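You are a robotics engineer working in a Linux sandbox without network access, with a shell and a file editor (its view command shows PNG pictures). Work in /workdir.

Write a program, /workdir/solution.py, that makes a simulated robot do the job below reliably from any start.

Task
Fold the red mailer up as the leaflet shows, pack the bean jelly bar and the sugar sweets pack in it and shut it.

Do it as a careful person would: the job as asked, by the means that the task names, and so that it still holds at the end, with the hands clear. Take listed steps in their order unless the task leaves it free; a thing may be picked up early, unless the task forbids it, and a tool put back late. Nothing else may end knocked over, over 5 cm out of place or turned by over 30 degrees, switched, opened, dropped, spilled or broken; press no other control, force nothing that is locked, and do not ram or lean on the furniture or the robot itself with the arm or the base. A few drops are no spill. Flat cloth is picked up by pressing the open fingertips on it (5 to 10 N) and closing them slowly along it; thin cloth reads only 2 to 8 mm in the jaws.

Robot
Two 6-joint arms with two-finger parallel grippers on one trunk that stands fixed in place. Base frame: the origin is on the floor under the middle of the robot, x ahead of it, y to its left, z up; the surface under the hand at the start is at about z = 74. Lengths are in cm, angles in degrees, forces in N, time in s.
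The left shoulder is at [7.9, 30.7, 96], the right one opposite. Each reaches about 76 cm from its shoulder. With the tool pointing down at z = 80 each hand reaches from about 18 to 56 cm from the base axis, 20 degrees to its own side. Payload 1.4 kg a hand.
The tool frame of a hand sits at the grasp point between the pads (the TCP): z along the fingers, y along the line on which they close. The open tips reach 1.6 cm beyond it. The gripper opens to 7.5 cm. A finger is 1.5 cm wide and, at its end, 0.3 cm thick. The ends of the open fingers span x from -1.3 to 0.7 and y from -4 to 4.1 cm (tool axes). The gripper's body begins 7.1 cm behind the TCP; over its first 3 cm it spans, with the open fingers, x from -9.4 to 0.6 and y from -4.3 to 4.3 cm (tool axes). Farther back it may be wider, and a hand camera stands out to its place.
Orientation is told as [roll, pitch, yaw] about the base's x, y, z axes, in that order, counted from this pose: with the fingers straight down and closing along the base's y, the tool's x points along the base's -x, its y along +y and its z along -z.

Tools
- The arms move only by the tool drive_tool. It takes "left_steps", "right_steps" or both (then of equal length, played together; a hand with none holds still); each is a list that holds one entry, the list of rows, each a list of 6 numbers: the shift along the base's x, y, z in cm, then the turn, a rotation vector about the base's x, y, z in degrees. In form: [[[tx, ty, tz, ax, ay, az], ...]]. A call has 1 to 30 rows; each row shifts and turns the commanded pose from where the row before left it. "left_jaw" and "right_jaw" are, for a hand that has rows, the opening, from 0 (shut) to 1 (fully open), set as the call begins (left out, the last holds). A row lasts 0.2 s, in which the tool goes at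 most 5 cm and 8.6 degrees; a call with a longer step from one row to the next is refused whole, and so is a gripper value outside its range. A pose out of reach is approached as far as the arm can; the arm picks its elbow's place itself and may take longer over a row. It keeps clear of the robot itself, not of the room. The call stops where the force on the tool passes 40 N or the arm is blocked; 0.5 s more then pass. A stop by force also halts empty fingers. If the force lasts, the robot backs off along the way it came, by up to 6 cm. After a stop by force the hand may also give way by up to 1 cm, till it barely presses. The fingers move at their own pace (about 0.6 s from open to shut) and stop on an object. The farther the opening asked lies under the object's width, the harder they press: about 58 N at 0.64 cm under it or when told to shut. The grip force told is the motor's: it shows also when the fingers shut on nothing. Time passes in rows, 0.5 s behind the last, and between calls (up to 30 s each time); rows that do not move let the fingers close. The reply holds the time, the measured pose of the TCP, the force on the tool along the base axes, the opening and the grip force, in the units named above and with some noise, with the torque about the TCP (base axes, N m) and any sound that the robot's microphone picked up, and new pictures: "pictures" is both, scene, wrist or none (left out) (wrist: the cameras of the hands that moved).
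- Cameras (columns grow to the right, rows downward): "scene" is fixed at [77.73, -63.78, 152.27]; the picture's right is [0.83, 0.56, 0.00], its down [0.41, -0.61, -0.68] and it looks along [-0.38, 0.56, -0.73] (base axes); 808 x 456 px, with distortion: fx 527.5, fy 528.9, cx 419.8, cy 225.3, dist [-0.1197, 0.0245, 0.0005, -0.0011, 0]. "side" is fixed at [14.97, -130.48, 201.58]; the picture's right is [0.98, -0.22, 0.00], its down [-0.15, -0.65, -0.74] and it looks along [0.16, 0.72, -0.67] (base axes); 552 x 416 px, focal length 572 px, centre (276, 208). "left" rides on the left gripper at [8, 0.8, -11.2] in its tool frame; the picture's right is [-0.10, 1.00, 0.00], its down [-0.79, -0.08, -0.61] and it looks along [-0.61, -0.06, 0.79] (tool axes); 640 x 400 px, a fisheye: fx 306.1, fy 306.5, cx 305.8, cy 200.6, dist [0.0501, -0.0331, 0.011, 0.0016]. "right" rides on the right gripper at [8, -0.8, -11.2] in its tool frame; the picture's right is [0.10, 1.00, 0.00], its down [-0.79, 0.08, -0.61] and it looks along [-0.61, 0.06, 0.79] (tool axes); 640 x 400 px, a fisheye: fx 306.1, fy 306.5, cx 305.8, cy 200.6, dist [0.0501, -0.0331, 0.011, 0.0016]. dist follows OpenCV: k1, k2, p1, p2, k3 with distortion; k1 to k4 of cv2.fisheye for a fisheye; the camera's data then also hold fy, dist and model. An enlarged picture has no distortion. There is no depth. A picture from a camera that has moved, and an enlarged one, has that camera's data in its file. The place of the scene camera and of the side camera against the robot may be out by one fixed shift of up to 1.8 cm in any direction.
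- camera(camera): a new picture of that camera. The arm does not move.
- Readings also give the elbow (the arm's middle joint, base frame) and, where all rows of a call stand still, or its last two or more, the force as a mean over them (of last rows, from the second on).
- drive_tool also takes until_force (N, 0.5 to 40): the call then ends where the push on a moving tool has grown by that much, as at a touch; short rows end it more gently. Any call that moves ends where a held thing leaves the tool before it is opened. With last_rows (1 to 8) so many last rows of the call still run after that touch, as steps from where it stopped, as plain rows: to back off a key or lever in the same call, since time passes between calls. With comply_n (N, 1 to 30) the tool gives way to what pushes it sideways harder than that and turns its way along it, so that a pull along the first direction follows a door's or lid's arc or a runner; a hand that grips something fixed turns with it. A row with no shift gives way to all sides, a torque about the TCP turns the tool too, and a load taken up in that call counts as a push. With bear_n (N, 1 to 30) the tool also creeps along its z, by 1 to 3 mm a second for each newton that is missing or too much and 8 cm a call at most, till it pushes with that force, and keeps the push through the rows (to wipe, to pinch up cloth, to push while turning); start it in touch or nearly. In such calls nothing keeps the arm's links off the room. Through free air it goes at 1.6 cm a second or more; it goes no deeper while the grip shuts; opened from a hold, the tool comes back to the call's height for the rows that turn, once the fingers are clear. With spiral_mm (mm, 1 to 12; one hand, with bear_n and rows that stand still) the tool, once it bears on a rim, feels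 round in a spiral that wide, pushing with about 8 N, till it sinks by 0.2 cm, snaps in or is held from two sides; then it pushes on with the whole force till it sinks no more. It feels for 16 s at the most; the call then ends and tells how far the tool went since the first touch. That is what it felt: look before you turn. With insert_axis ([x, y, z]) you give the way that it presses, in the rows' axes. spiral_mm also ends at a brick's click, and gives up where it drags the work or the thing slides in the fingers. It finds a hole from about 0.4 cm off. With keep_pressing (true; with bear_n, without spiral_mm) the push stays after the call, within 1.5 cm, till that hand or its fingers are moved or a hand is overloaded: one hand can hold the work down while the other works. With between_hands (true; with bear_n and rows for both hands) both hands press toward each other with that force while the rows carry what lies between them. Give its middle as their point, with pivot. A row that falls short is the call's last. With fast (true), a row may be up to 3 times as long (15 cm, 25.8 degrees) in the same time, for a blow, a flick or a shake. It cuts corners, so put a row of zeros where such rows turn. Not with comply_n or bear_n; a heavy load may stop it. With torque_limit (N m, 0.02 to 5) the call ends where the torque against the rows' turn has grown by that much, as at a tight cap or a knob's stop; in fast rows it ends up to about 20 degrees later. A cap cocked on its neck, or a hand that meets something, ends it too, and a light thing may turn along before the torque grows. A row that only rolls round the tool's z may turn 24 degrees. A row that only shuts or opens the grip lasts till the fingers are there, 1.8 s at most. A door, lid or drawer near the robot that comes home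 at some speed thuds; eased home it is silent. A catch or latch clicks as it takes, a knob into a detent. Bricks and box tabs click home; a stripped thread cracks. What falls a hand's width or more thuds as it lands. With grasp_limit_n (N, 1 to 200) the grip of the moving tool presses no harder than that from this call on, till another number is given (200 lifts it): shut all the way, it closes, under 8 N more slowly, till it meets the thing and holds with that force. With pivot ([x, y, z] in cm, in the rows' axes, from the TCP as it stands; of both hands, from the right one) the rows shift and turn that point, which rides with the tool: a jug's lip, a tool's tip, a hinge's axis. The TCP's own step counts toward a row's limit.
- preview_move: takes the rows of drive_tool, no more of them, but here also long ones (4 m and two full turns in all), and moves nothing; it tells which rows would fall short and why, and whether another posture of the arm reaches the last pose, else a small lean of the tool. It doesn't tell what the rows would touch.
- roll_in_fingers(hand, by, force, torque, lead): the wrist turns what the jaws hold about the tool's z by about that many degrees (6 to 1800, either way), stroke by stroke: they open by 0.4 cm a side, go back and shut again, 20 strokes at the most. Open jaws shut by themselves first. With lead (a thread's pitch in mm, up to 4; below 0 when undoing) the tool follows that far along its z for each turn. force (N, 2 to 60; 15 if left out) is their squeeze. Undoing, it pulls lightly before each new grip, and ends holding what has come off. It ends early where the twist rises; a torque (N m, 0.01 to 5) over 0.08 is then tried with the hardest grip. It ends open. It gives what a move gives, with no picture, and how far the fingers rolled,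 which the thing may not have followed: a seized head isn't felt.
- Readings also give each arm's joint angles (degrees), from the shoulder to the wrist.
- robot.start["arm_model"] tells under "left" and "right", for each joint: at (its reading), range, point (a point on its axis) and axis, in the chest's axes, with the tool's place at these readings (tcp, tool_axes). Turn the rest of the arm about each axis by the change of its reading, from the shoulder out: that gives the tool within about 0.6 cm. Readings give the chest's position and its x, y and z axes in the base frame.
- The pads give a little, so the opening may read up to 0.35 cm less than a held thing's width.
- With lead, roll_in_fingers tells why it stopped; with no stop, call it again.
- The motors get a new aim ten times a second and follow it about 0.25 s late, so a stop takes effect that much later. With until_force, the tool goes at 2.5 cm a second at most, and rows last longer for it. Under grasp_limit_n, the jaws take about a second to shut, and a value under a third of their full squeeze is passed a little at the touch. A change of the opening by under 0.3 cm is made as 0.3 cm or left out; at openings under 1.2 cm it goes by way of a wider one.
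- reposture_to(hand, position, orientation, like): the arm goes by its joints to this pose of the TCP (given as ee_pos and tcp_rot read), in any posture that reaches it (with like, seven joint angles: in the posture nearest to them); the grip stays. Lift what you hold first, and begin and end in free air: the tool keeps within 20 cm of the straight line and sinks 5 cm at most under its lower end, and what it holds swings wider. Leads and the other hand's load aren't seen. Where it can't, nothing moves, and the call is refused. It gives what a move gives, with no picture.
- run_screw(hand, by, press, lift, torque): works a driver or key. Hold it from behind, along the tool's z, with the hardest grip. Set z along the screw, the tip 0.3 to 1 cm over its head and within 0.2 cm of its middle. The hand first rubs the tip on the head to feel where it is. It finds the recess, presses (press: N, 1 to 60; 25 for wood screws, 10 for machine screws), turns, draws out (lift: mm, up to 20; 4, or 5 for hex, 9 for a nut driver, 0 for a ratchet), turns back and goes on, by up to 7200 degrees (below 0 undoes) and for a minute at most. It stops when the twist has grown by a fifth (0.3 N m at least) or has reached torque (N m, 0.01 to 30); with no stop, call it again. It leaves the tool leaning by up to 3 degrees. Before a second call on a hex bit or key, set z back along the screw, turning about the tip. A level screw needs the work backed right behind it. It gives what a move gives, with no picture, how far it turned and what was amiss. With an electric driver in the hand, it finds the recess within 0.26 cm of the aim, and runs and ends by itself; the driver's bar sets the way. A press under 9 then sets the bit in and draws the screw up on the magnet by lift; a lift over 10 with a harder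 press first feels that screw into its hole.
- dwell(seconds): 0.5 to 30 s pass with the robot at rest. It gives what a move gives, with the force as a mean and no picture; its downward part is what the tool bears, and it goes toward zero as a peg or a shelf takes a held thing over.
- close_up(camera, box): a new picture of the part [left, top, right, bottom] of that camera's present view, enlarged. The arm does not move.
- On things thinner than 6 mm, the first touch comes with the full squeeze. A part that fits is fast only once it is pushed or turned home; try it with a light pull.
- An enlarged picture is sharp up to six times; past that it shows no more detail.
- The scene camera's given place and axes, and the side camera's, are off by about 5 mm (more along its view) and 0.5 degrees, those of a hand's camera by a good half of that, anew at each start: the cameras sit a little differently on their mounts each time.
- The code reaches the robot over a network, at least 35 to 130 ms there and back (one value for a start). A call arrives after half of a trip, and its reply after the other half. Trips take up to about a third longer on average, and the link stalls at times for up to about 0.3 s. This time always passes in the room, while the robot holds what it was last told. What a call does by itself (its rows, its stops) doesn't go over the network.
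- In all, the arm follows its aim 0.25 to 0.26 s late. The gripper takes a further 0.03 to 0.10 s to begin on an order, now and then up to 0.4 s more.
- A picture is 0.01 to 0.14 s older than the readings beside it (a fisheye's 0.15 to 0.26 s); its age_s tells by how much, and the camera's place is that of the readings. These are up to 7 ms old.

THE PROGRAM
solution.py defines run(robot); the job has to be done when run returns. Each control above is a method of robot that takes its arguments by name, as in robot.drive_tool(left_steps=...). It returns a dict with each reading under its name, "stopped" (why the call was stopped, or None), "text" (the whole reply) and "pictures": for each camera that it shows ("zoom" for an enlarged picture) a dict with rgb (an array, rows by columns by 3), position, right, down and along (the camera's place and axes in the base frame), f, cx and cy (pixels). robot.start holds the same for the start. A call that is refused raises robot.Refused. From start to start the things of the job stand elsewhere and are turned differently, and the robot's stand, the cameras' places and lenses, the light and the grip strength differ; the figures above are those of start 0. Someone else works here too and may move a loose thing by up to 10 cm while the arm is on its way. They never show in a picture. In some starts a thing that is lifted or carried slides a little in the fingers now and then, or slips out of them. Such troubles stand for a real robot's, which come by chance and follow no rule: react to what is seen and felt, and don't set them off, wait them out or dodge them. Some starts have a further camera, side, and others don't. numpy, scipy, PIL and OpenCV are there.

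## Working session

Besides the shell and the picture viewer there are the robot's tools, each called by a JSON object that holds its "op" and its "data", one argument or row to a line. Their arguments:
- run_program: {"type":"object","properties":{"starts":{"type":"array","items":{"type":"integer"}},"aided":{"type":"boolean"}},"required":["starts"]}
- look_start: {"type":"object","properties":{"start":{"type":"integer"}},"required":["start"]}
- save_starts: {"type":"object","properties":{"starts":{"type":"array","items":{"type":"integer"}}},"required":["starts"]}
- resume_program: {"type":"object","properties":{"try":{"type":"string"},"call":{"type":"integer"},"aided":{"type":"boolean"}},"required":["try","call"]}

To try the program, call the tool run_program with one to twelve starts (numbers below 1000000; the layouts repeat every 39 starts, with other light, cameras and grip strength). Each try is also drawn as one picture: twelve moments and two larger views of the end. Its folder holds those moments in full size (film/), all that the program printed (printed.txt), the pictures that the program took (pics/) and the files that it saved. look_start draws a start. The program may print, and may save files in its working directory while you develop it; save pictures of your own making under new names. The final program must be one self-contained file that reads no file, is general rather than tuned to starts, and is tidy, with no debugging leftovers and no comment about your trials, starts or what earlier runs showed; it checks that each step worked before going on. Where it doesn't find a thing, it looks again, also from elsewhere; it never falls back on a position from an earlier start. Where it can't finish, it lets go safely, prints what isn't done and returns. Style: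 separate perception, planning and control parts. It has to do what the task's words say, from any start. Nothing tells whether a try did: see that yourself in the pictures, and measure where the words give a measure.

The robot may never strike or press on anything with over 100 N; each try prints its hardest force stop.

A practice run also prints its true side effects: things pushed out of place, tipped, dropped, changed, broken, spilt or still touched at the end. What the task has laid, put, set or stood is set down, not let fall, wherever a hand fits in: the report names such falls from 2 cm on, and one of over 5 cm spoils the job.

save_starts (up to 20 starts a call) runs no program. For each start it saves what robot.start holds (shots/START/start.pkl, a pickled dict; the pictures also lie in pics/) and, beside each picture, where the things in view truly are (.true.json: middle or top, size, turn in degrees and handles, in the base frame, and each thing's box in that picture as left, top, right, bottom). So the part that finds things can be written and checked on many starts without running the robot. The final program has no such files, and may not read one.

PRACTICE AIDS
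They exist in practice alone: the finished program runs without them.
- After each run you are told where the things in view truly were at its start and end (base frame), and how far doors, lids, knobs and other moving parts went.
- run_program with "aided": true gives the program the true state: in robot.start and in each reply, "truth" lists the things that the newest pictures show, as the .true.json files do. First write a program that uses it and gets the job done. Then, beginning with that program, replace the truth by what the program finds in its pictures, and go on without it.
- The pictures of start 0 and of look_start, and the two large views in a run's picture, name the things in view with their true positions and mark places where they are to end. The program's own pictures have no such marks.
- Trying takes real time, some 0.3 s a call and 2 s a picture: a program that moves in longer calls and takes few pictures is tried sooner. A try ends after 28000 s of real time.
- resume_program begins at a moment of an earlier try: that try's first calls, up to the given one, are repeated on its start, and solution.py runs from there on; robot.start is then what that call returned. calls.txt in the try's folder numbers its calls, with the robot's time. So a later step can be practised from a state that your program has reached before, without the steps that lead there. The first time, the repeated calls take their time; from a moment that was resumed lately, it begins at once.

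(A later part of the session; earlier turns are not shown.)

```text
truly, parts that move: red mailer lid turns from 90 (shut) to 0 (open) degrees: 0 at the start, -3 to 91.5 on the way, 91.5 at the end; red mailer front wall turns from 90 (shut) to 0 (open) degrees: 0 at the start, -0.1 to 146.4 on the way, 89.3 at the end; red mailer left front ear turns from 90 (shut) to 0 (open) degrees: -0 at the start, -24 to 147.3 on the way, 89.6 at the end; red mailer tuck flap turns from 90 (shut) to 0 (open) degrees: -0 at the start, -4.2 to 112.3 on the way, 88.1 at the end; red mailer back wall turns from 90 (shut) to 0 (open) degrees: -0 at the start, -0 to 129 on the way, 90.6 at the end; red mailer left lid wing turns from 90 (shut) to 0 (open) degrees: 0 at the start, 0 to 168.5 on the way, 89.5 at the end; red mailer left outer wall turns from 90 (shut) to 0 (open) degrees: -0 at the start, -0.1 to 90.4 on the way, 89.6 at the end; red mailer right lid wing turns from 90 (shut) to 0 (open) degrees: 0 at the start, 0 to 162.6 on the way, 89.1 at the end
The mailer is folded, packed and shut.

start 1070: the program ran to its end; ended at 1311 s after 748 calls; force stops 0; side effects: none; picture: runs/105_start1070/film.png
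truly, at the start (base frame, cm): red mailer middle [30.4, -12.6, 74.1], turned -110.0 degrees; bean jelly bar middle [39.4, 30.1, 74.9], turned 108.0 degrees; red mailer inside top [30.7, -12.7, 74.3], turned -110.0 degrees; sugar sweets pack middle [37.8, -56.8, 74.9], turned 141.0 degrees; red mailer right outer wall middle [25.6, -25.7, 74.1], turned to 0.0 degrees (shut 90.0, open 0.0); red mailer right wall top middle [24.4, -29.0, 74.1], turned to 0.0 degrees (shut 90.0, open 0.0); red mailer right back ear middle [34.8, -28.6, 74.1], turned to 0.0 degrees (shut 90.0, open 0.0); red mailer right inner wall middle [23.2, -32.2, 74.1], turned to 0.0 degrees (shut 90.0, open 0.0); red mailer right front ear middle [16.6, -21.9, 74.1], turned to -0.0 degrees (shut 90.0, open 0.0); red mailer back wall middle [39.6, -15.9, 74.1], turned to -0.0 degrees (shut 90.0, open 0.0); red mailer right lid wing middle [44.6, -30.6, 74.1], turned to 0.0 degrees (shut 90.0, open 0.0); red mailer front wall middle [21.2, -9.2, 74.1], turned to 0.0 degrees (shut 90.0, open 0.0); red mailer lid middle [48.6, -19.3, 74.1], turned to -0.0 degrees (shut 90.0, open 0.0); red mailer left inner wall middle [37.5, 7.1, 74.1], turned to 0.0 degrees (shut 90.0, open 0.0); red mailer left outer wall middle [35.2, 0.6, 74.1], turned to 0.0 degrees (shut 90.0, open 0.0); red mailer left back ear middle [44.1, -3.2, 74.1], turned to 0.0 degrees (shut 90.0, open 0.0)
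truly, at the end (base frame, cm): red mailer middle [40.5, -2.3, 74.1], turned -58.0 degrees; bean jelly bar middle [43.9, -0.6, 75.2], turned -60.0 degrees; red mailer inside top [40.9, -2.1, 74.3], turned -58.0 degrees; sugar sweets pack middle [37.8, -3.1, 75.2], turned -62.0 degrees; red mailer left wall top middle [34.9, 6.6, 80.5], turned to 80.5 degrees (shut 90.0, open 0.0); red mailer right wall top middle [46.1, -11.2, 80.5], turned to 86.2 degrees (shut 90.0, open 0.0); red mailer left back ear middle [38.0, 8.5, 77.1], turned to 89.6 degrees (shut 90.0, open 0.0); red mailer left outer wall middle [34.7, 6.9, 77.3], turned to 89.6 degrees (shut 90.0, open 0.0); red mailer left inner wall middle [35.1, 6.3, 77.5], turned to 98.8 degrees (shut 90.0, open 0.0); red mailer left lid wing middle [35.3, 5.9, 77.9], turned to 89.1 degrees (shut 90.0, open 0.0); red mailer right outer wall middle [46.3, -11.5, 77.3], turned to 89.6 degrees (shut 90.0, open 0.0); red mailer right lid wing middle [45.6, -10.4, 77.9], turned to 92.7 degrees (shut 90.0, open 0.0); red mailer right inner wall middle [45.9, -10.9, 77.4], turned to 93.1 degrees (shut 90.0, open 0.0); red mailer front wall middle [34.9, -5.9, 77.3], turned to 89.2 degrees (shut 90.0, open 0.0); red mailer left front ear middle [31.8, 4.6, 77.2], turned to 89.6 degrees (shut 90.0, open 0.0); red mailer tuck flap middle [35.1, -5.7, 77.2], turned to 88.7 degrees (shut 90.0, open 0.0)
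truly, parts that move: red mailer right outer wall turns from 90 (shut) to 0 (open) degrees: 0 at the start, 0 to 92.5 on the way, 89.6 at the end; red mailer right wall top turns from 90 (shut) to 0 (open) degrees: 0 at the start, 0 to 99.4 on the way, 86.2 at the end; red mailer right back ear turns from 90 (shut) to 0 (open) degrees: 0 at the start, 0 to 142.1 on the way, 89.6 at the end; red mailer right inner wall turns from 90 (shut) to 0 (open) degrees: 0 at the start, 0 to 110.8 on the way, 93.1 at the end; red mailer right front ear turns from 90 (shut) to 0 (open) degrees: -0 at the start, -25 to 152.9 on the way, 89.6 at the end; red mailer back wall turns from 90 (shut) to 0 (open) degrees: -0 at the start, -0 to 128.8 on the way, 91.1 at the end; red mailer right lid wing turns from 90 (shut) to 0 (open) degrees: 0 at the start, 0 to 172 on the way, 92.7 at the end; red mailer front wall turns from 90 (shut) to 0 (open) degrees: 0 at the start, 0 to 146.8 on the way, 89.2 at the end
The mailer is folded, packed and shut.

start 1071: the program ran to its end; ended at 1218 s after 690 calls; force stops 0; side effects: none; picture: runs/105_start1071/film.png
truly, at the start (base frame, cm): red mailer middle [39.9, 5.2, 74.1], turned -63.0 degrees; bean jelly bar middle [50.4, 46.3, 74.9], turned -165.0 degrees; red mailer inside top [40.2, 5.3, 74.3], turned -63.0 degrees; sugar sweets pack middle [57.3, -25.8, 74.9], turned 140.0 degrees; red mailer left inner wall middle [30.5, 23.9, 74.1], turned to 0.0 degrees (shut 90.0, open 0.0); red mailer left wall top middle [32.0, 20.8, 74.1], turned to 0.0 degrees (shut 90.0, open 0.0); red mailer right front ear middle [37.2, -11.2, 74.1], turned to -0.0 degrees (shut 90.0, open 0.0); red mailer left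 outer wall middle [33.6, 17.7, 74.1], turned to 0.0 degrees (shut 90.0, open 0.0); red mailer left back ear middle [42.5, 21.5, 74.1], turned to 0.0 degrees (shut 90.0, open 0.0)
truly, at the end (base frame, cm): red mailer middle [40.0, -1.6, 74.1], turned -57.0 degrees; bean jelly bar middle [43.3, 0.6, 75.2], turned 122.0 degrees; red mailer inside top [40.4, -1.4, 74.3], turned -57.0 degrees; sugar sweets pack middle [37.7, -2.0, 75.2], turned -61.0 degrees; red mailer left wall top middle [34.4, 7.2, 80.5], turned to 90.3 degrees (shut 90.0, open 0.0); red mailer right front ear middle [42.6, -12.5, 77.2], turned to 89.6 degrees (shut 90.0, open 0.0); red mailer left back ear middle [37.4, 9.2, 77.1], turned to 89.6 degrees (shut 90.0, open 0.0); red mailer right wall top middle [45.7, -10.5, 80.5], turned to 86.7 degrees (shut 90.0, open 0.0); red mailer left outer wall middle [34.2, 7.5, 77.3], turned to 89.6 degrees (shut 90.0, open 0.0); red mailer left lid wing middle [34.8, 6.6, 77.9], turned to 89.1 degrees (shut 90.0, open 0.0); red mailer left inner wall middle [34.6, 6.9, 77.3], turned to 89.0 degrees (shut 90.0, open 0.0); red mailer right lid wing middle [45.3, -9.8, 77.9], turned to 89.1 degrees (shut 90.0, open 0.0); red mailer right outer wall middle [45.9, -10.7, 77.3], turned to 89.6 degrees (shut 90.0, open 0.0); red mailer left front ear middle [31.2, 5.2, 77.2], turned to 89.6 degrees (shut 90.0, open 0.0); red mailer right inner wall middle [45.5, -10.1, 77.4], turned to 92.6 degrees (shut 90.0, open 0.0); red mailer front wall middle [34.4, -5.2, 77.3], turned to 89.3 degrees (shut 90.0, open 0.0)
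truly, parts that move: red mailer left inner wall turns from 90 (shut) to 0 (open) degrees: 0 at the start, 0 to 108.2 on the way, 89 at the end; red mailer left wall top turns from 90 (shut) to 0 (open) degrees: 0 at the start, -0.3 to 99.1 on the way, 90.3 at the end; red mailer right front ear turns from 90 (shut) to 0 (open) degrees: -0 at the start, -26.8 to 153.1 on the way, 89.6 at the end; red mailer left outer wall turns from 90 (shut) to 0 (open) degrees: 0 at the start, -0.1 to 90.4 on the way, 89.6 at the end; red mailer left back ear turns from 90 (shut) to 0 (open) degrees: 0 at the start, 0 to 143.3 on the way, 89.6 at the end; red mailer left front ear turns from 90 (shut) to 0 (open) degrees: -0 at the start, -26.8 to 146.5 on the way, 89.6 at the end; red mailer left lid wing turns from 90 (shut) to 0 (open) degrees: 0 at the start, 0 to 162.2 on the way, 89.1 at the end; red mailer back wall turns from 90 (shut) to 0 (open) degrees: -0 at the start, -0 to 130.3 on the way, 91 at the end
The mailer is folded, packed and shut.

start 1072: the program ran to its end; ended at 1253 s after 731 calls; force stops 0; side effects: none; picture: runs/105_start1072/film.png
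truly, at the start (base frame, cm): red mailer middle [42.9, -1.6, 74.1], turned 63.0 degrees; bean jelly bar middle [28.8, 31.8, 74.9], turned 9.0 degrees; red mailer inside top [42.5, -1.4, 74.3], turned 63.0 degrees; sugar sweets pack middle [30.5, -48.5, 74.9], turned -51.0 degrees; red mailer back wall middle [34.1, 2.9, 74.1], turned to -0.0 degrees (shut 90.0, open 0.0); red mailer lid middle [25.5, 7.3, 74.1], turned to 0.0 degrees (shut 90.0, open 0.0); red mailer right lid wing middle [30.9, 18.1, 74.1], turned to 0.0 degrees (shut 90.0, open 0.0); red mailer right back ear middle [40.4, 14.8, 74.1], turned to 0.0 degrees (shut 90.0, open 0.0); red mailer tuck flap middle [17.3, 11.5, 74.1], turned to -0.0 degrees (shut 90.0, open 0.0); red mailer left inner wall middle [33.4, -20.2, 74.1], turned to 0.0 degrees (shut 90.0, open 0.0); red mailer left lid wing middle [19.9, -3.4, 74.1], turned to 0.0 degrees (shut 90.0, open 0.0); red mailer left wall top middle [34.9, -17.1, 74.1], turned to 0.0 degrees (shut 90.0, open 0.0); red mailer right outer wall middle [49.2, 10.9, 74.1], turned to 0.0 degrees (shut 90.0, open 0.0); red mailer left back ear middle [28.1, -9.2, 74.1], turned to 0.0 degrees (shut 90.0, open 0.0); red mailer left outer wall middle [36.5, -14.0, 74.1], turned to 0.0 degrees (shut 90.0, open 0.0); red mailer right wall top middle [50.8, 14.0, 74.1], turned to 0.0 degrees (shut 90.0, open 0.0)
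truly, at the end (base frame, cm): red mailer middle [39.7, -1.8, 74.1], turned -58.0 degrees; bean jelly bar middle [43.0, 0.1, 75.2], turned -59.0 degrees; red mailer inside top [40.0, -1.5, 74.3], turned -58.0 degrees; sugar sweets pack middle [37.3, -2.3, 75.2], turned 119.0 degrees; red mailer left wall top middle [34.0, 7.1, 80.5], turned to 82.9 degrees (shut 90.0, open 0.0); red mailer right front ear middle [42.2, -12.6, 77.2], turned to 89.6 degrees (shut 90.0, open 0.0); red mailer left back ear middle [37.1, 9.0, 77.1], turned to 89.6 degrees (shut 90.0, open 0.0); red mailer right wall top middle [45.3, -10.6, 80.4], turned to 91.8 degrees (shut 90.0, open 0.0); red mailer left outer wall middle [33.9, 7.4, 77.3], turned to 89.6 degrees (shut 90.0, open 0.0); red mailer left inner wall middle [34.2, 6.8, 77.4], turned to 96.4 degrees (shut 90.0, open 0.0); red mailer left lid wing middle [34.5, 6.5, 77.9], turned to 89.1 degrees (shut 90.0, open 0.0); red mailer right outer wall middle [45.5, -10.9, 77.3], turned to 89.6 degrees (shut 90.0, open 0.0); red mailer right lid wing middle [44.9, -10.0, 77.9], turned to 89.1 degrees (shut 90.0, open 0.0); red mailer right inner wall middle [45.1, -10.3, 77.3], turned to 87.6 degrees (shut 90.0, open 0.0); red mailer left front ear middle [30.9, 5.1, 77.2], turned to 89.6 degrees (shut 90.0, open 0.0); red mailer front wall middle [34.0, -5.4, 77.3], turned to 89.3 degrees (shut 90.0, open 0.0)
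truly, parts that move: red mailer back wall turns from 90 (shut) to 0 (open) degrees: -0 at the start, -0 to 130.2 on the way, 90.8 at the end; red mailer lid turns from 90 (shut) to 0 (open) degrees: 0 at the start, -3 to 91.2 on the way, 91.2 at the end; red mailer right lid wing turns from 90 (shut) to 0 (open) degrees: 0 at the start, 0 to 157.4 on the way, 89.1 at the end; red mailer right back ear turns from 90 (shut) to 0 (open) degrees: 0 at the start, 0 to 143.6 on the way, 89.6 at the end; red mailer tuck flap turns from 90 (shut) to 0 (open) degrees: -0 at the start, -3.6 to 116.3 on the way, 88.4 at the end; red mailer left inner wall turns from 90 (shut) to 0 (open) degrees: 0 at the start, 0 to 109.4 on the way, 96.4 at the end; red mailer left lid wing turns from 90 (shut) to 0 (open) degrees: 0 at the start, 0 to 164.5 on the way, 89.1 at the end; red mailer left wall top turns from 90 (shut) to 0 (open) degrees: 0 at the start, -0.3 to 98.6 on the way, 82.9 at the end
The mailer is folded, packed and shut.

start 1074: the program ran to its end; ended at 1303 s after 733 calls; force stops 0; side effects: none; picture: runs/105_start1074/film.png
truly, at the start (base frame, cm): red mailer middle [42.8, -3.2, 74.1], turned -130.0 degrees; bean jelly bar middle [59.8, 28.8, 74.9], turned 160.0 degrees; red mailer inside top [43.1, -3.4, 74.3], turned -130.0 degrees; sugar sweets pack middle [51.5, -38.9, 74.9], turned 103.0 degrees; red mailer right wall top middle [31.7, -16.6, 74.1], turned to 0.0 degrees (shut 90.0, open 0.0); red mailer right inner wall middle [29.5, -19.3, 74.1], turned to 0.0 degrees (shut 90.0, open 0.0); red mailer right outer wall middle [33.9, -13.9, 74.1], turned to 0.0 degrees (shut 90.0, open 0.0); red mailer right front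 ear middle [26.8, -7.4, 74.1], turned to -0.0 degrees (shut 90.0, open 0.0); red mailer right back ear middle [41.7, -19.7, 74.1], turned to 0.0 degrees (shut 90.0, open 0.0); red mailer front wall middle [35.3, 3.1, 74.1], turned to 0.0 degrees (shut 90.0, open 0.0); red mailer back wall middle [50.4, -9.4, 74.1], turned to -0.0 degrees (shut 90.0, open 0.0); red mailer right lid wing middle [50.3, -24.9, 74.1], turned to 0.0 degrees (shut 90.0, open 0.0); red mailer lid middle [57.8, -15.5, 74.1], turned to -0.0 degrees (shut 90.0, open 0.0); red mailer left front ear middle [44.0, 13.4, 74.1], turned to -0.0 degrees (shut 90.0, open 0.0); red mailer left outer wall middle [51.7, 7.6, 74.1], turned to 0.0 degrees (shut 90.0, open 0.0); red mailer left back ear middle [58.9, 1.1, 74.1], turned to 0.0 degrees (shut 90.0, open 0.0)
truly, at the end (base frame, cm): red mailer middle [39.1, -2.5, 74.1], turned -59.0 degrees; bean jelly bar middle [42.3, -0.4, 75.2], turned 120.0 degrees; sugar sweets pack middle [36.7, -3.4, 75.2], turned -63.0 degrees; red mailer right front ear middle [41.3, -13.4, 77.2], turned to 89.6 degrees (shut 90.0, open 0.0); red mailer left wall top middle [33.7, 6.5, 80.5], turned to 82.0 degrees (shut 90.0, open 0.0); red mailer right wall top middle [44.5, -11.5, 80.5], turned to 87.5 degrees (shut 90.0, open 0.0); red mailer left back ear middle [36.8, 8.4, 77.1], turned to 89.6 degrees (shut 90.0, open 0.0); red mailer left outer wall middle [33.5, 6.8, 77.3], turned to 89.6 degrees (shut 90.0, open 0.0); red mailer left inner wall middle [33.9, 6.2, 77.4], turned to 97.3 degrees (shut 90.0, open 0.0); red mailer right outer wall middle [44.6, -11.8, 77.3], turned to 89.6 degrees (shut 90.0, open 0.0); red mailer left lid wing middle [34.1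, 5.9, 77.9], turned to 89.1 degrees (shut 90.0, open 0.0); red mailer right lid wing middle [44.0, -10.8, 77.9], turned to 91.0 degrees (shut 90.0, open 0.0); red mailer right inner wall middle [44.3, -11.2, 77.4], turned to 91.8 degrees (shut 90.0, open 0.0); red mailer front wall middle [33.3, -5.9, 77.3], turned to 89.3 degrees (shut 90.0, open 0.0); red mailer tuck flap middle [33.6, -5.8, 77.2], turned to 88.2 degrees (shut 90.0, open 0.0); red mailer right back ear middle [47.6, -9.7, 77.1], turned to 89.6 degrees (shut 90.0, open 0.0)
truly, parts that move: red mailer right wall top turns from 90 (shut) to 0 (open) degrees: 0 at the start, 0 to 99.7 on the way, 87.5 at the end; red mailer right inner wall turns from 90 (shut) to 0 (open) degrees: 0 at the start, 0 to 109 on the way, 91.8 at the end; red mailer right outer wall turns from 90 (shut) to 0 (open) degrees: 0 at the start, -0.3 to 91.9 on the way, 89.6 at the end; red mailer right front ear turns from 90 (shut) to 0 (open) degrees: -0 at the start, -26.3 to 151.3 on the way, 89.6 at the end; red mailer right back ear turns from 90 (shut) to 0 (open) degrees: 0 at the start, 0 to 141.1 on the way, 89.6 at the end; red mailer front wall turns from 90 (shut) to 0 (open) degrees: 0 at the start, 0 to 147.2 on the way, 89.3 at the end; red mailer back wall turns from 90 (shut) to 0 (open) degrees: -0 at the start, -0 to 129.3 on the way, 90.7 at the end; red mailer right lid wing turns from 90 (shut) to 0 (open) degrees: 0 at the start, -0.1 to 172 on the way, 91 at the end
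The mailer is folded, packed and shut.

start 1075: the program ran to its end; ended at 1314 s after 725 calls; force stops 0; side effects: none; picture: runs/105_start1075/film.png
truly, at the start (base frame, cm): red mailer middle [40.0, -3.9, 74.1], turned -64.0 degrees; bean jelly bar middle [57.0, 26.3, 74.9], turned -178.0 degrees; red mailer inside top [40.4, -3.7, 74.3], turned -64.0 degrees; sugar sweets pack middle [39.9, -37.0, 74.9], turned 118.0 degrees; red mailer front wall middle [31.2, -8.2, 74.1], turned to 0.0 degrees (shut 90.0, open 0.0); red mailer right front ear middle [37.3, -20.2, 74.1], turned to -0.0 degrees (shut 90.0, open 0.0); red mailer right outer wall middle [46.2, -16.4, 74.1], turned to 0.0 degrees (shut 90.0, open 0.0); red mailer right wall top middle [47.7, -19.6, 74.1], turned to 0.0 degrees (shut 90.0, open 0.0); red mailer left front ear middle [25.4, 4.0, 74.1], turned to -0.0 degrees (shut 90.0, open 0.0); red mailer right inner wall middle [49.2, -22.6, 74.1], turned to 0.0 degrees (shut 90.0, open 0.0); red mailer left outer wall middle [33.8, 8.7, 74.1], turned to 0.0 degrees (shut 90.0, open 0.0); red mailer back wall middle [48.8, 0.5, 74.1], turned to -0.0 degrees (shut 90.0, open 0.0); red mailer right back ear middle [54.6, -11.7, 74.1], turned to 0.0 degrees (shut 90.0, open 0.0); red mailer left wall top middle [32.3, 11.8, 74.1], turned to 0.0 degrees (shut 90.0, open 0.0); red mailer left inner wall middle [30.8, 14.9, 74.1], turned to 0.0 degrees (shut 90.0, open 0.0); red mailer left back ear middle [42.7, 12.5, 74.1], turned to 0.0 degrees (shut 90.0, open 0.0)
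truly, at the end (base frame, cm): red mailer middle [39.5, -1.9, 74.1], turned -59.0 degrees; bean jelly bar middle [42.8, 0.1, 75.2], turned 120.0 degrees; red mailer inside top [39.9, -1.7, 74.3], turned -59.0 degrees; sugar sweets pack middle [37.0, -2.5, 75.2], turned -62.0 degrees; red mailer right front ear middle [41.8, -12.8, 77.2], turned to 89.6 degrees (shut 90.0, open 0.0); red mailer left wall top middle [34.1, 7.1, 80.5], turned to 80.8 degrees (shut 90.0, open 0.0); red mailer right wall top middle [45.0, -10.9, 80.5], turned to 88.5 degrees (shut 90.0, open 0.0); red mailer left back ear middle [37.2, 8.9, 77.1], turned to 89.6 degrees (shut 90.0, open 0.0); red mailer left outer wall middle [33.9, 7.3, 77.3], turned to 89.6 degrees (shut 90.0, open 0.0); red mailer right outer wall middle [45.2, -11.2, 77.3], turned to 89.6 degrees (shut 90.0, open 0.0); red mailer right lid wing middle [44.6, -10.2, 77.9], turned to 90.5 degrees (shut 90.0, open 0.0); red mailer left inner wall middle [34.3, 6.7, 77.5], turned to 98.5 degrees (shut 90.0, open 0.0); red mailer right inner wall middle [44.8, -10.6, 77.4], turned to 90.8 degrees (shut 90.0, open 0.0); red mailer left lid wing middle [34.5, 6.4, 77.9], turned to 89.1 degrees (shut 90.0, open 0.0); red mailer front wall middle [33.8, -5.4, 77.3], turned to 89.3 degrees (shut 90.0, open 0.0); red mailer tuck flap middle [34.1, -5.2, 77.2], turned to 88.1 degrees (shut 90.0, open 0.0)
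truly, parts that move: red mailer front wall turns from 90 (shut) to 0 (open) degrees: 0 at the start, 0 to 146.9 on the way, 89.3 at the end; red mailer right front ear turns from 90 (shut) to 0 (open) degrees: -0 at the start, -25.3 to 151.6 on the way, 89.6 at the end; red mailer right outer wall turns from 90 (shut) to 0 (open) degrees: 0 at the start, 0 to 90.4 on the way, 89.6 at the end; red mailer right wall top turns from 90 (shut) to 0 (open) degrees: 0 at the start, 0 to 98.5 on the way, 88.5 at the end; red mailer left front ear turns from 90 (shut) to 0 (open) degrees: -0 at the start, -25.3 to 147.4 on the way, 89.6 at the end; red mailer right inner wall turns from 90 (shut) to 0 (open) degrees: 0 at the start, -1 to 110.4 on the way, 90.8 at the end; red mailer left outer wall turns from 90 (shut) to 0 (open) degrees: 0 at the start, 0 to 90.4 on the way, 89.6 at the end; red mailer back wall turns from 90 (shut) to 0 (open) degrees: -0 at the start, -0 to 130.3 on the way, 90.6 at the end
The mailer is folded, packed and shut.

start 1078: the program ran to its end; ended at 1362 s after 826 calls; force stops 0; side effects: none; picture: runs/105_start1078/film.png
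truly, at the start (base frame, cm): red mailer middle [45.3, 24.8, 74.1], turned 154.0 degrees; bean jelly bar middle [47.8, 47.2, 74.9], turned -2.0 degrees; red mailer inside top [45.1, 24.4, 74.3], turned 154.0 degrees; sugar sweets pack middle [60.5, -8.0, 74.9], turned -169.0 degrees; red mailer right front ear middle [37.4, 39.4, 74.1], turned to -0.0 degrees (shut 90.0, open 0.0); red mailer right inner wall middle [26.5, 33.9, 74.1], turned to -0.0 degrees (shut 90.0, open 0.0); red mailer right wall top middle [29.6, 32.4, 74.1], turned to -0.0 degrees (shut 90.0, open 0.0); red mailer right outer wall middle [32.7, 30.9, 74.1], turned to -0.0 degrees (shut 90.0, open 0.0); red mailer tuck flap middle [32.7, -1.1, 74.1], turned to -0.0 degrees (shut 90.0, open 0.0)
truly, at the end (base frame, cm): red mailer middle [39.3, -1.8, 74.1], turned -59.0 degrees; bean jelly bar middle [42.9, -0.2, 75.2], turned -60.0 degrees; sugar sweets pack middle [36.8, -2.5, 75.2], turned -62.0 degrees; red mailer right front ear middle [41.5, -12.7, 77.2], turned to 89.6 degrees (shut 90.0, open 0.0); red mailer left wall top middle [33.9, 7.2, 80.4], turned to 93.1 degrees (shut 90.0, open 0.0); red mailer right wall top middle [44.7, -10.8, 80.5], turned to 81.7 degrees (shut 90.0, open 0.0); red mailer left outer wall middle [33.7, 7.5, 77.3], turned to 89.6 degrees (shut 90.0, open 0.0); red mailer right lid wing middle [44.2, -10.2, 77.9], turned to 89.1 degrees (shut 90.0, open 0.0); red mailer right outer wall middle [44.8, -11.1, 77.3], turned to 89.6 degrees (shut 90.0, open 0.0); red mailer left lid wing middle [34.2, 6.6, 77.9], turned to 89.0 degrees (shut 90.0, open 0.0); red mailer left inner wall middle [34.1, 6.9, 77.3], turned to 86.2 degrees (shut 90.0, open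 0.0); red mailer right inner wall middle [44.5, -10.5, 77.4], turned to 97.5 degrees (shut 90.0, open 0.0); red mailer front wall middle [33.5, -5.2, 77.3], turned to 89.2 degrees (shut 90.0, open 0.0); red mailer left front ear middle [30.7, 5.3, 77.2], turned to 89.6 degrees (shut 90.0, open 0.0); red mailer tuck flap middle [33.8, -5.1, 77.2], turned to 88.8 degrees (shut 90.0, open 0.0); red mailer right back ear middle [47.7, -9.0, 77.1], turned to 89.6 degrees (shut 90.0, open 0.0)
truly, parts that move: red mailer right front ear turns from 90 (shut) to 0 (open) degrees: -0 at the start, -25.6 to 153.9 on the way, 89.6 at the end; red mailer right inner wall turns from 90 (shut) to 0 (open) degrees: -0 at the start, -0.1 to 110.4 on the way, 97.5 at the end; red mailer right wall top turns from 90 (shut) to 0 (open) degrees: -0 at the start, -0.4 to 93.3 on the way, 81.7 at the end; red mailer right outer wall turns from 90 (shut) to 0 (open) degrees: -0 at the start, -0.4 to 90.9 on the way, 89.6 at the end; red mailer tuck flap turns from 90 (shut) to 0 (open) degrees: -0 at the start, -0 to 112.2 on the way, 88.8 at the end; red mailer right back ear turns from 90 (shut) to 0 (open) degrees: 0 at the start, 0 to 143.3 on the way, 89.6 at the end; red mailer right lid wing turns from 90 (shut) to 0 (open) degrees: 0 at the start, 0 to 159.3 on the way, 89.1 at the end; red mailer back wall turns from 90 (shut) to 0 (open) degrees: -0 at the start, -0 to 124.6 on the way, 91.2 at the end
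The mailer is folded, packed and shut.

start 1079: the program ran to its end; ended at 1633 s after 975 calls; force stops 0; side effects: none; picture: runs/105_start1079/film.png
truly, at the start (base frame, cm): red mailer middle [47.1, 0.8, 74.1], turned 81.0 degrees; bean jelly bar middle [67.7, 27.8, 74.9], turned 81.0 degrees; red mailer inside top [46.7, 0.8, 74.3], turned 81.0 degrees; sugar sweets pack middle [60.8, -32.5, 74.9], turned -103.0 degrees; red mailer right lid wing middle [29.5, 15.6, 74.1], turned to 0.0 degrees (shut 90.0, open 0.0); red mailer right back ear middle [39.5, 15.5, 74.1], turned to 0.0 degrees (shut 90.0, open 0.0); red mailer right inner wall middle [50.2, 21.4, 74.1], turned to 0.0 degrees (shut 90.0, open 0.0); red mailer left inner wall middle [43.9, -19.9, 74.1], turned to 0.0 degrees (shut 90.0, open 0.0); red mailer right wall top middle [49.7, 18.0, 74.1], turned to 0.0 degrees (shut 90.0, open 0.0); red mailer left wall top middle [44.4, -16.5, 74.1], turned to 0.0 degrees (shut 90.0, open 0.0); red mailer right outer wall middle [49.2, 14.6, 74.1], turned to 0.0 degrees (shut 90.0, open 0.0)
truly, at the end (base frame, cm): red mailer middle [39.8, -2.3, 74.1], turned -57.0 degrees; bean jelly bar middle [43.4, -0.6, 75.2], turned -58.0 degrees; red mailer inside top [40.1, -2.0, 74.3], turned -57.0 degrees; sugar sweets pack middle [37.7, -2.7, 75.2], turned -61.0 degrees; red mailer right front ear middle [42.5, -13.1, 77.2], turned to 89.6 degrees (shut 90.0, open 0.0); red mailer left wall top middle [34.0, 6.5, 80.4], turned to 92.6 degrees (shut 90.0, open 0.0); red mailer right wall top middle [45.6, -11.0, 80.4], turned to 93.6 degrees (shut 90.0, open 0.0); red mailer left back ear middle [37.0, 8.5, 77.1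], turned to 89.6 degrees (shut 90.0, open 0.0); red mailer left outer wall middle [33.8, 6.8, 77.3], turned to 89.6 degrees (shut 90.0, open 0.0); red mailer right outer wall middle [45.7, -11.3, 77.3], turned to 89.6 degrees (shut 90.0, open 0.0); red mailer right lid wing middle [45.1, -10.3, 77.9], turned to 90.5 degrees (shut 90.0, open 0.0); red mailer left lid wing middle [34.4, 5.9, 77.9], turned to 89.8 degrees (shut 90.0, open 0.0); red mailer left inner wall middle [34.2, 6.2, 77.3], turned to 86.7 degrees (shut 90.0, open 0.0); red mailer right inner wall middle [45.3, -10.7, 77.3], turned to 85.8 degrees (shut 90.0, open 0.0); red mailer front wall middle [34.2, -5.9, 77.3], turned to 89.3 degrees (shut 90.0, open 0.0); red mailer tuck flap middle [34.5, -5.8, 77.2], turned to 88.3 degrees (shut 90.0, open 0.0)
truly, parts that move: red mailer right lid wing turns from 90 (shut) to 0 (open) degrees: 0 at the start, -0.9 to 171.1 on the way, 90.5 at the end; red mailer right back ear turns from 90 (shut) to 0 (open) degrees: 0 at the start, 0 to 141.6 on the way, 89.6 at the end; red mailer right inner wall turns from 90 (shut) to 0 (open) degrees: 0 at the start, -0.9 to 109.3 on the way, 85.8 at the end; red mailer left inner wall turns from 90 (shut) to 0 (open) degrees: 0 at the start, 0 to 110.5 on the way, 86.7 at the end; red mailer right wall top turns from 90 (shut) to 0 (open) degrees: 0 at the start, 0 to 108.6 on the way, 93.6 at the end; red mailer left wall top turns from 90 (shut) to 0 (open) degrees: 0 at the start, -0.1 to 98.4 on the way, 92.6 at the end; red mailer right outer wall turns from 90 (shut) to 0 (open) degrees: 0 at the start, 0 to 91.9 on the way, 89.6 at the end; red mailer lid turns from 90 (shut) to 0 (open) degrees: -0 at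 the start, -2.1 to 91.3 on the way, 91.3 at the end
The mailer is folded, packed and shut.

start 1081: the program ran to its end; ended at 1314 s after 740 calls; force stops 0; side effects: none; picture: runs/105_start1081/film.png
truly, at the start (base frame, cm): red mailer middle [34.8, 5.5, 74.1], turned -134.0 degrees; bean jelly bar middle [45.0, 32.3, 74.9], turned 157.0 degrees; red mailer inside top [35.1, 5.2, 74.3], turned -134.0 degrees; sugar sweets pack middle [54.5, -30.6, 74.9], turned 11.0 degrees; red mailer right back ear middle [32.4, -10.9, 74.1], turned to 0.0 degrees (shut 90.0, open 0.0); red mailer right outer wall middle [25.1, -4.6, 74.1], turned to 0.0 degrees (shut 90.0, open 0.0); red mailer right wall top middle [22.7, -7.1, 74.1], turned to 0.0 degrees (shut 90.0, open 0.0); red mailer right lid wing middle [40.6, -16.8, 74.1], turned to 0.0 degrees (shut 90.0, open 0.0); red mailer right inner wall middle [20.3, -9.6, 74.1], turned to 0.0 degrees (shut 90.0, open 0.0); red mailer back wall middle [41.9, -1.3, 74.1], turned to -0.0 degrees (shut 90.0, open 0.0); red mailer lid middle [48.8, -8.0, 74.1], turned to 0.0 degrees (shut 90.0, open 0.0); red mailer right front ear middle [18.5, 2.5, 74.1], turned to -0.0 degrees (shut 90.0, open 0.0); red mailer front wall middle [27.8, 12.3, 74.1], turned to 0.0 degrees (shut 90.0, open 0.0); red mailer tuck flap middle [55.5, -14.5, 74.1], turned to -0.0 degrees (shut 90.0, open 0.0); red mailer left back ear middle [51.1, 8.5, 74.1], turned to 0.0 degrees (shut 90.0, open 0.0); red mailer left lid wing middle [57.3, 0.5, 74.1], turned to 0.0 degrees (shut 90.0, open 0.0)
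truly, at the end (base frame, cm): red mailer middle [39.1, -1.8, 74.1], turned -60.0 degrees; bean jelly bar middle [42.7, -0.1, 75.2], turned 119.0 degrees; red mailer inside top [39.5, -1.6, 74.3], turned -60.0 degrees; sugar sweets pack middle [36.7, -2.1, 75.2], turned 116.0 degrees; red mailer right front ear middle [41.2, -12.7, 77.2], turned to 89.6 degrees (shut 90.0, open 0.0); red mailer left wall top middle [33.8, 7.3, 80.5], turned to 80.6 degrees (shut 90.0, open 0.0); red mailer right wall top middle [44.4, -10.8, 80.4], turned to 91.5 degrees (shut 90.0, open 0.0); red mailer left back ear middle [37.0, 9.1, 77.1], turned to 89.6 degrees (shut 90.0, open 0.0); red mailer left outer wall middle [33.7, 7.6, 77.3], turned to 89.6 degrees (shut 90.0, open 0.0); red mailer right lid wing middle [43.9, -10.2, 78.2], turned to 91.0 degrees (shut 90.0, open 0.0); red mailer left lid wing middle [34.1, 6.6, 78.2], turned to 89.0 degrees (shut 90.0, open 0.0); red mailer right outer wall middle [44.6, -11.1, 77.3], turned to 89.6 degrees (shut 90.0, open 0.0); red mailer left inner wall middle [34.0, 7.0, 77.5], turned to 98.6 degrees (shut 90.0, open 0.0); red mailer right inner wall middle [44.2, -10.5, 77.3], turned to 87.9 degrees (shut 90.0, open 0.0); red mailer tuck flap middle [33.6, -5.0, 77.8], turned to 90.7 degrees (shut 90.0, open 0.0); red mailer front wall middle [33.3, -5.1, 77.3], turned to 89.0 degrees (shut 90.0, open 0.0)
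truly, parts that move: red mailer right back ear turns from 90 (shut) to 0 (open) degrees: 0 at the start, 0 to 144.2 on the way, 89.6 at the end; red mailer right outer wall turns from 90 (shut) to 0 (open) degrees: 0 at the start, 0 to 92.3 on the way, 89.6 at the end; red mailer right wall top turns from 90 (shut) to 0 (open) degrees: 0 at the start, -0.2 to 99.6 on the way, 91.5 at the end; red mailer right lid wing turns from 90 (shut) to 0 (open) degrees: 0 at the start, 0 to 172 on the way, 91 at the end; red mailer right inner wall turns from 90 (shut) to 0 (open) degrees: 0 at the start, 0 to 110.5 on the way, 87.9 at the end; red mailer back wall turns from 90 (shut) to 0 (open) degrees: -0 at the start, -0 to 130.9 on the way, 90.6 at the end; red mailer lid turns from 90 (shut) to 0 (open) degrees: 0 at the start, -0.9 to 88.8 on the way, 88.8 at the end; red mailer right front ear turns from 90 (shut) to 0 (open) degrees: -0 at the start, -26.5 to 152.4 on the way, 89.6 at the end
The mailer is folded, packed and shut.

start 1082: the program ran to its end; ended at 1269 s after 707 calls; force stops 0; side effects: none; picture: runs/105_start1082/film.png
truly, at the start (base frame, cm): red mailer middle [42.7, -20.1, 74.1], turned -63.0 degrees; bean jelly bar middle [52.8, 19.8, 74.9], turned -139.0 degrees; red mailer inside top [43.1, -20.0, 74.3], turned -63.0 degrees; sugar sweets pack middle [58.0, -49.6, 74.9], turned 125.0 degrees; red mailer right front ear middle [40.2, -36.5, 74.1], turned to -0.0 degrees (shut 90.0, open 0.0); red mailer right inner wall middle [52.2, -38.8, 74.1], turned to 0.0 degrees (shut 90.0, open 0.0); red mailer right wall top middle [50.7, -35.7, 74.1], turned to 0.0 degrees (shut 90.0, open 0.0); red mailer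 front wall middle [34.0, -24.6, 74.1], turned to 0.0 degrees (shut 90.0, open 0.0); red mailer right outer wall middle [49.1, -32.6, 74.1], turned to 0.0 degrees (shut 90.0, open 0.0)
truly, at the end (base frame, cm): red mailer middle [40.2, -1.6, 74.1], turned -58.0 degrees; bean jelly bar middle [43.4, 0.5, 75.2], turned 121.0 degrees; red mailer inside top [40.5, -1.3, 74.3], turned -58.0 degrees; sugar sweets pack middle [38.0, -2.3, 75.2], turned -61.0 degrees; red mailer left wall top middle [34.5, 7.3, 80.5], turned to 87.8 degrees (shut 90.0, open 0.0); red mailer right front ear middle [42.6, -12.4, 77.2], turned to 89.6 degrees (shut 90.0, open 0.0); red mailer left back ear middle [37.6, 9.3, 77.1], turned to 89.6 degrees (shut 90.0, open 0.0); red mailer left outer wall middle [34.4, 7.6, 77.3], turned to 89.6 degrees (shut 90.0, open 0.0); red mailer right wall top middle [45.8, -10.5, 80.5], turned to 88.3 degrees (shut 90.0, open 0.0); red mailer left inner wall middle [34.7, 7.0, 77.4], turned to 91.5 degrees (shut 90.0, open 0.0); red mailer left lid wing middle [34.9, 6.7, 77.9], turned to 89.1 degrees (shut 90.0, open 0.0); red mailer left front ear middle [31.4, 5.4, 77.2], turned to 89.6 degrees (shut 90.0, open 0.0); red mailer right lid wing middle [45.3, -9.8, 77.9], turned to 89.1 degrees (shut 90.0, open 0.0); red mailer right outer wall middle [46.0, -10.7, 77.3], turned to 89.6 degrees (shut 90.0, open 0.0); red mailer right inner wall middle [45.6, -10.1, 77.4], turned to 91.1 degrees (shut 90.0, open 0.0); red mailer front wall middle [34.5, -5.1, 77.3], turned to 89.2 degrees (shut 90.0, open 0.0)
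truly, parts that move: red mailer right front ear turns from 90 (shut) to 0 (open) degrees: -0 at the start, -27.8 to 153.1 on the way, 89.6 at the end; red mailer right inner wall turns from 90 (shut) to 0 (open) degrees: 0 at the start, 0 to 111 on the way, 91.1 at the end; red mailer right wall top turns from 90 (shut) to 0 (open) degrees: 0 at the start, 0 to 99.6 on the way, 88.3 at the end; red mailer front wall turns from 90 (shut) to 0 (open) degrees: 0 at the start, 0 to 147.7 on the way, 89.2 at the end; red mailer right outer wall turns from 90 (shut) to 0 (open) degrees: 0 at the start, 0 to 93.1 on the way, 89.6 at the end; red mailer left inner wall turns from 90 (shut) to 0 (open) degrees: 0 at the start, 0 to 110.6 on the way, 91.5 at the end; red mailer left wall top turns from 90 (shut) to 0 (open) degrees: 0 at the start, -0.3 to 98.8 on the way, 87.8 at the end; red mailer left front ear turns from 90 (shut) to 0 (open) degrees: -0 at the start, -27.8 to 149.9 on the way, 89.6 at the end
The mailer is folded, packed and shut.
```

```bash
cd /workdir; ls runs/105_start1093 runs/105_start1100; ls runs/105_start1093/pics | wc -l; ls runs/105_start1100/pics | wc -l; tail -5 runs/105_start1093/calls.txt
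```

```text
runs/105_start1093:
calls.txt
film
film.png
pics
printed.txt
solution.py

runs/105_start1100:
calls.txt
film
film.png
pics
printed.txt
solution.py
436
406
557 972.2 s drive_tool
558 972.3 s close_up
559 972.4 s close_up
560 972.4 s camera
561 972.5 s camera
```

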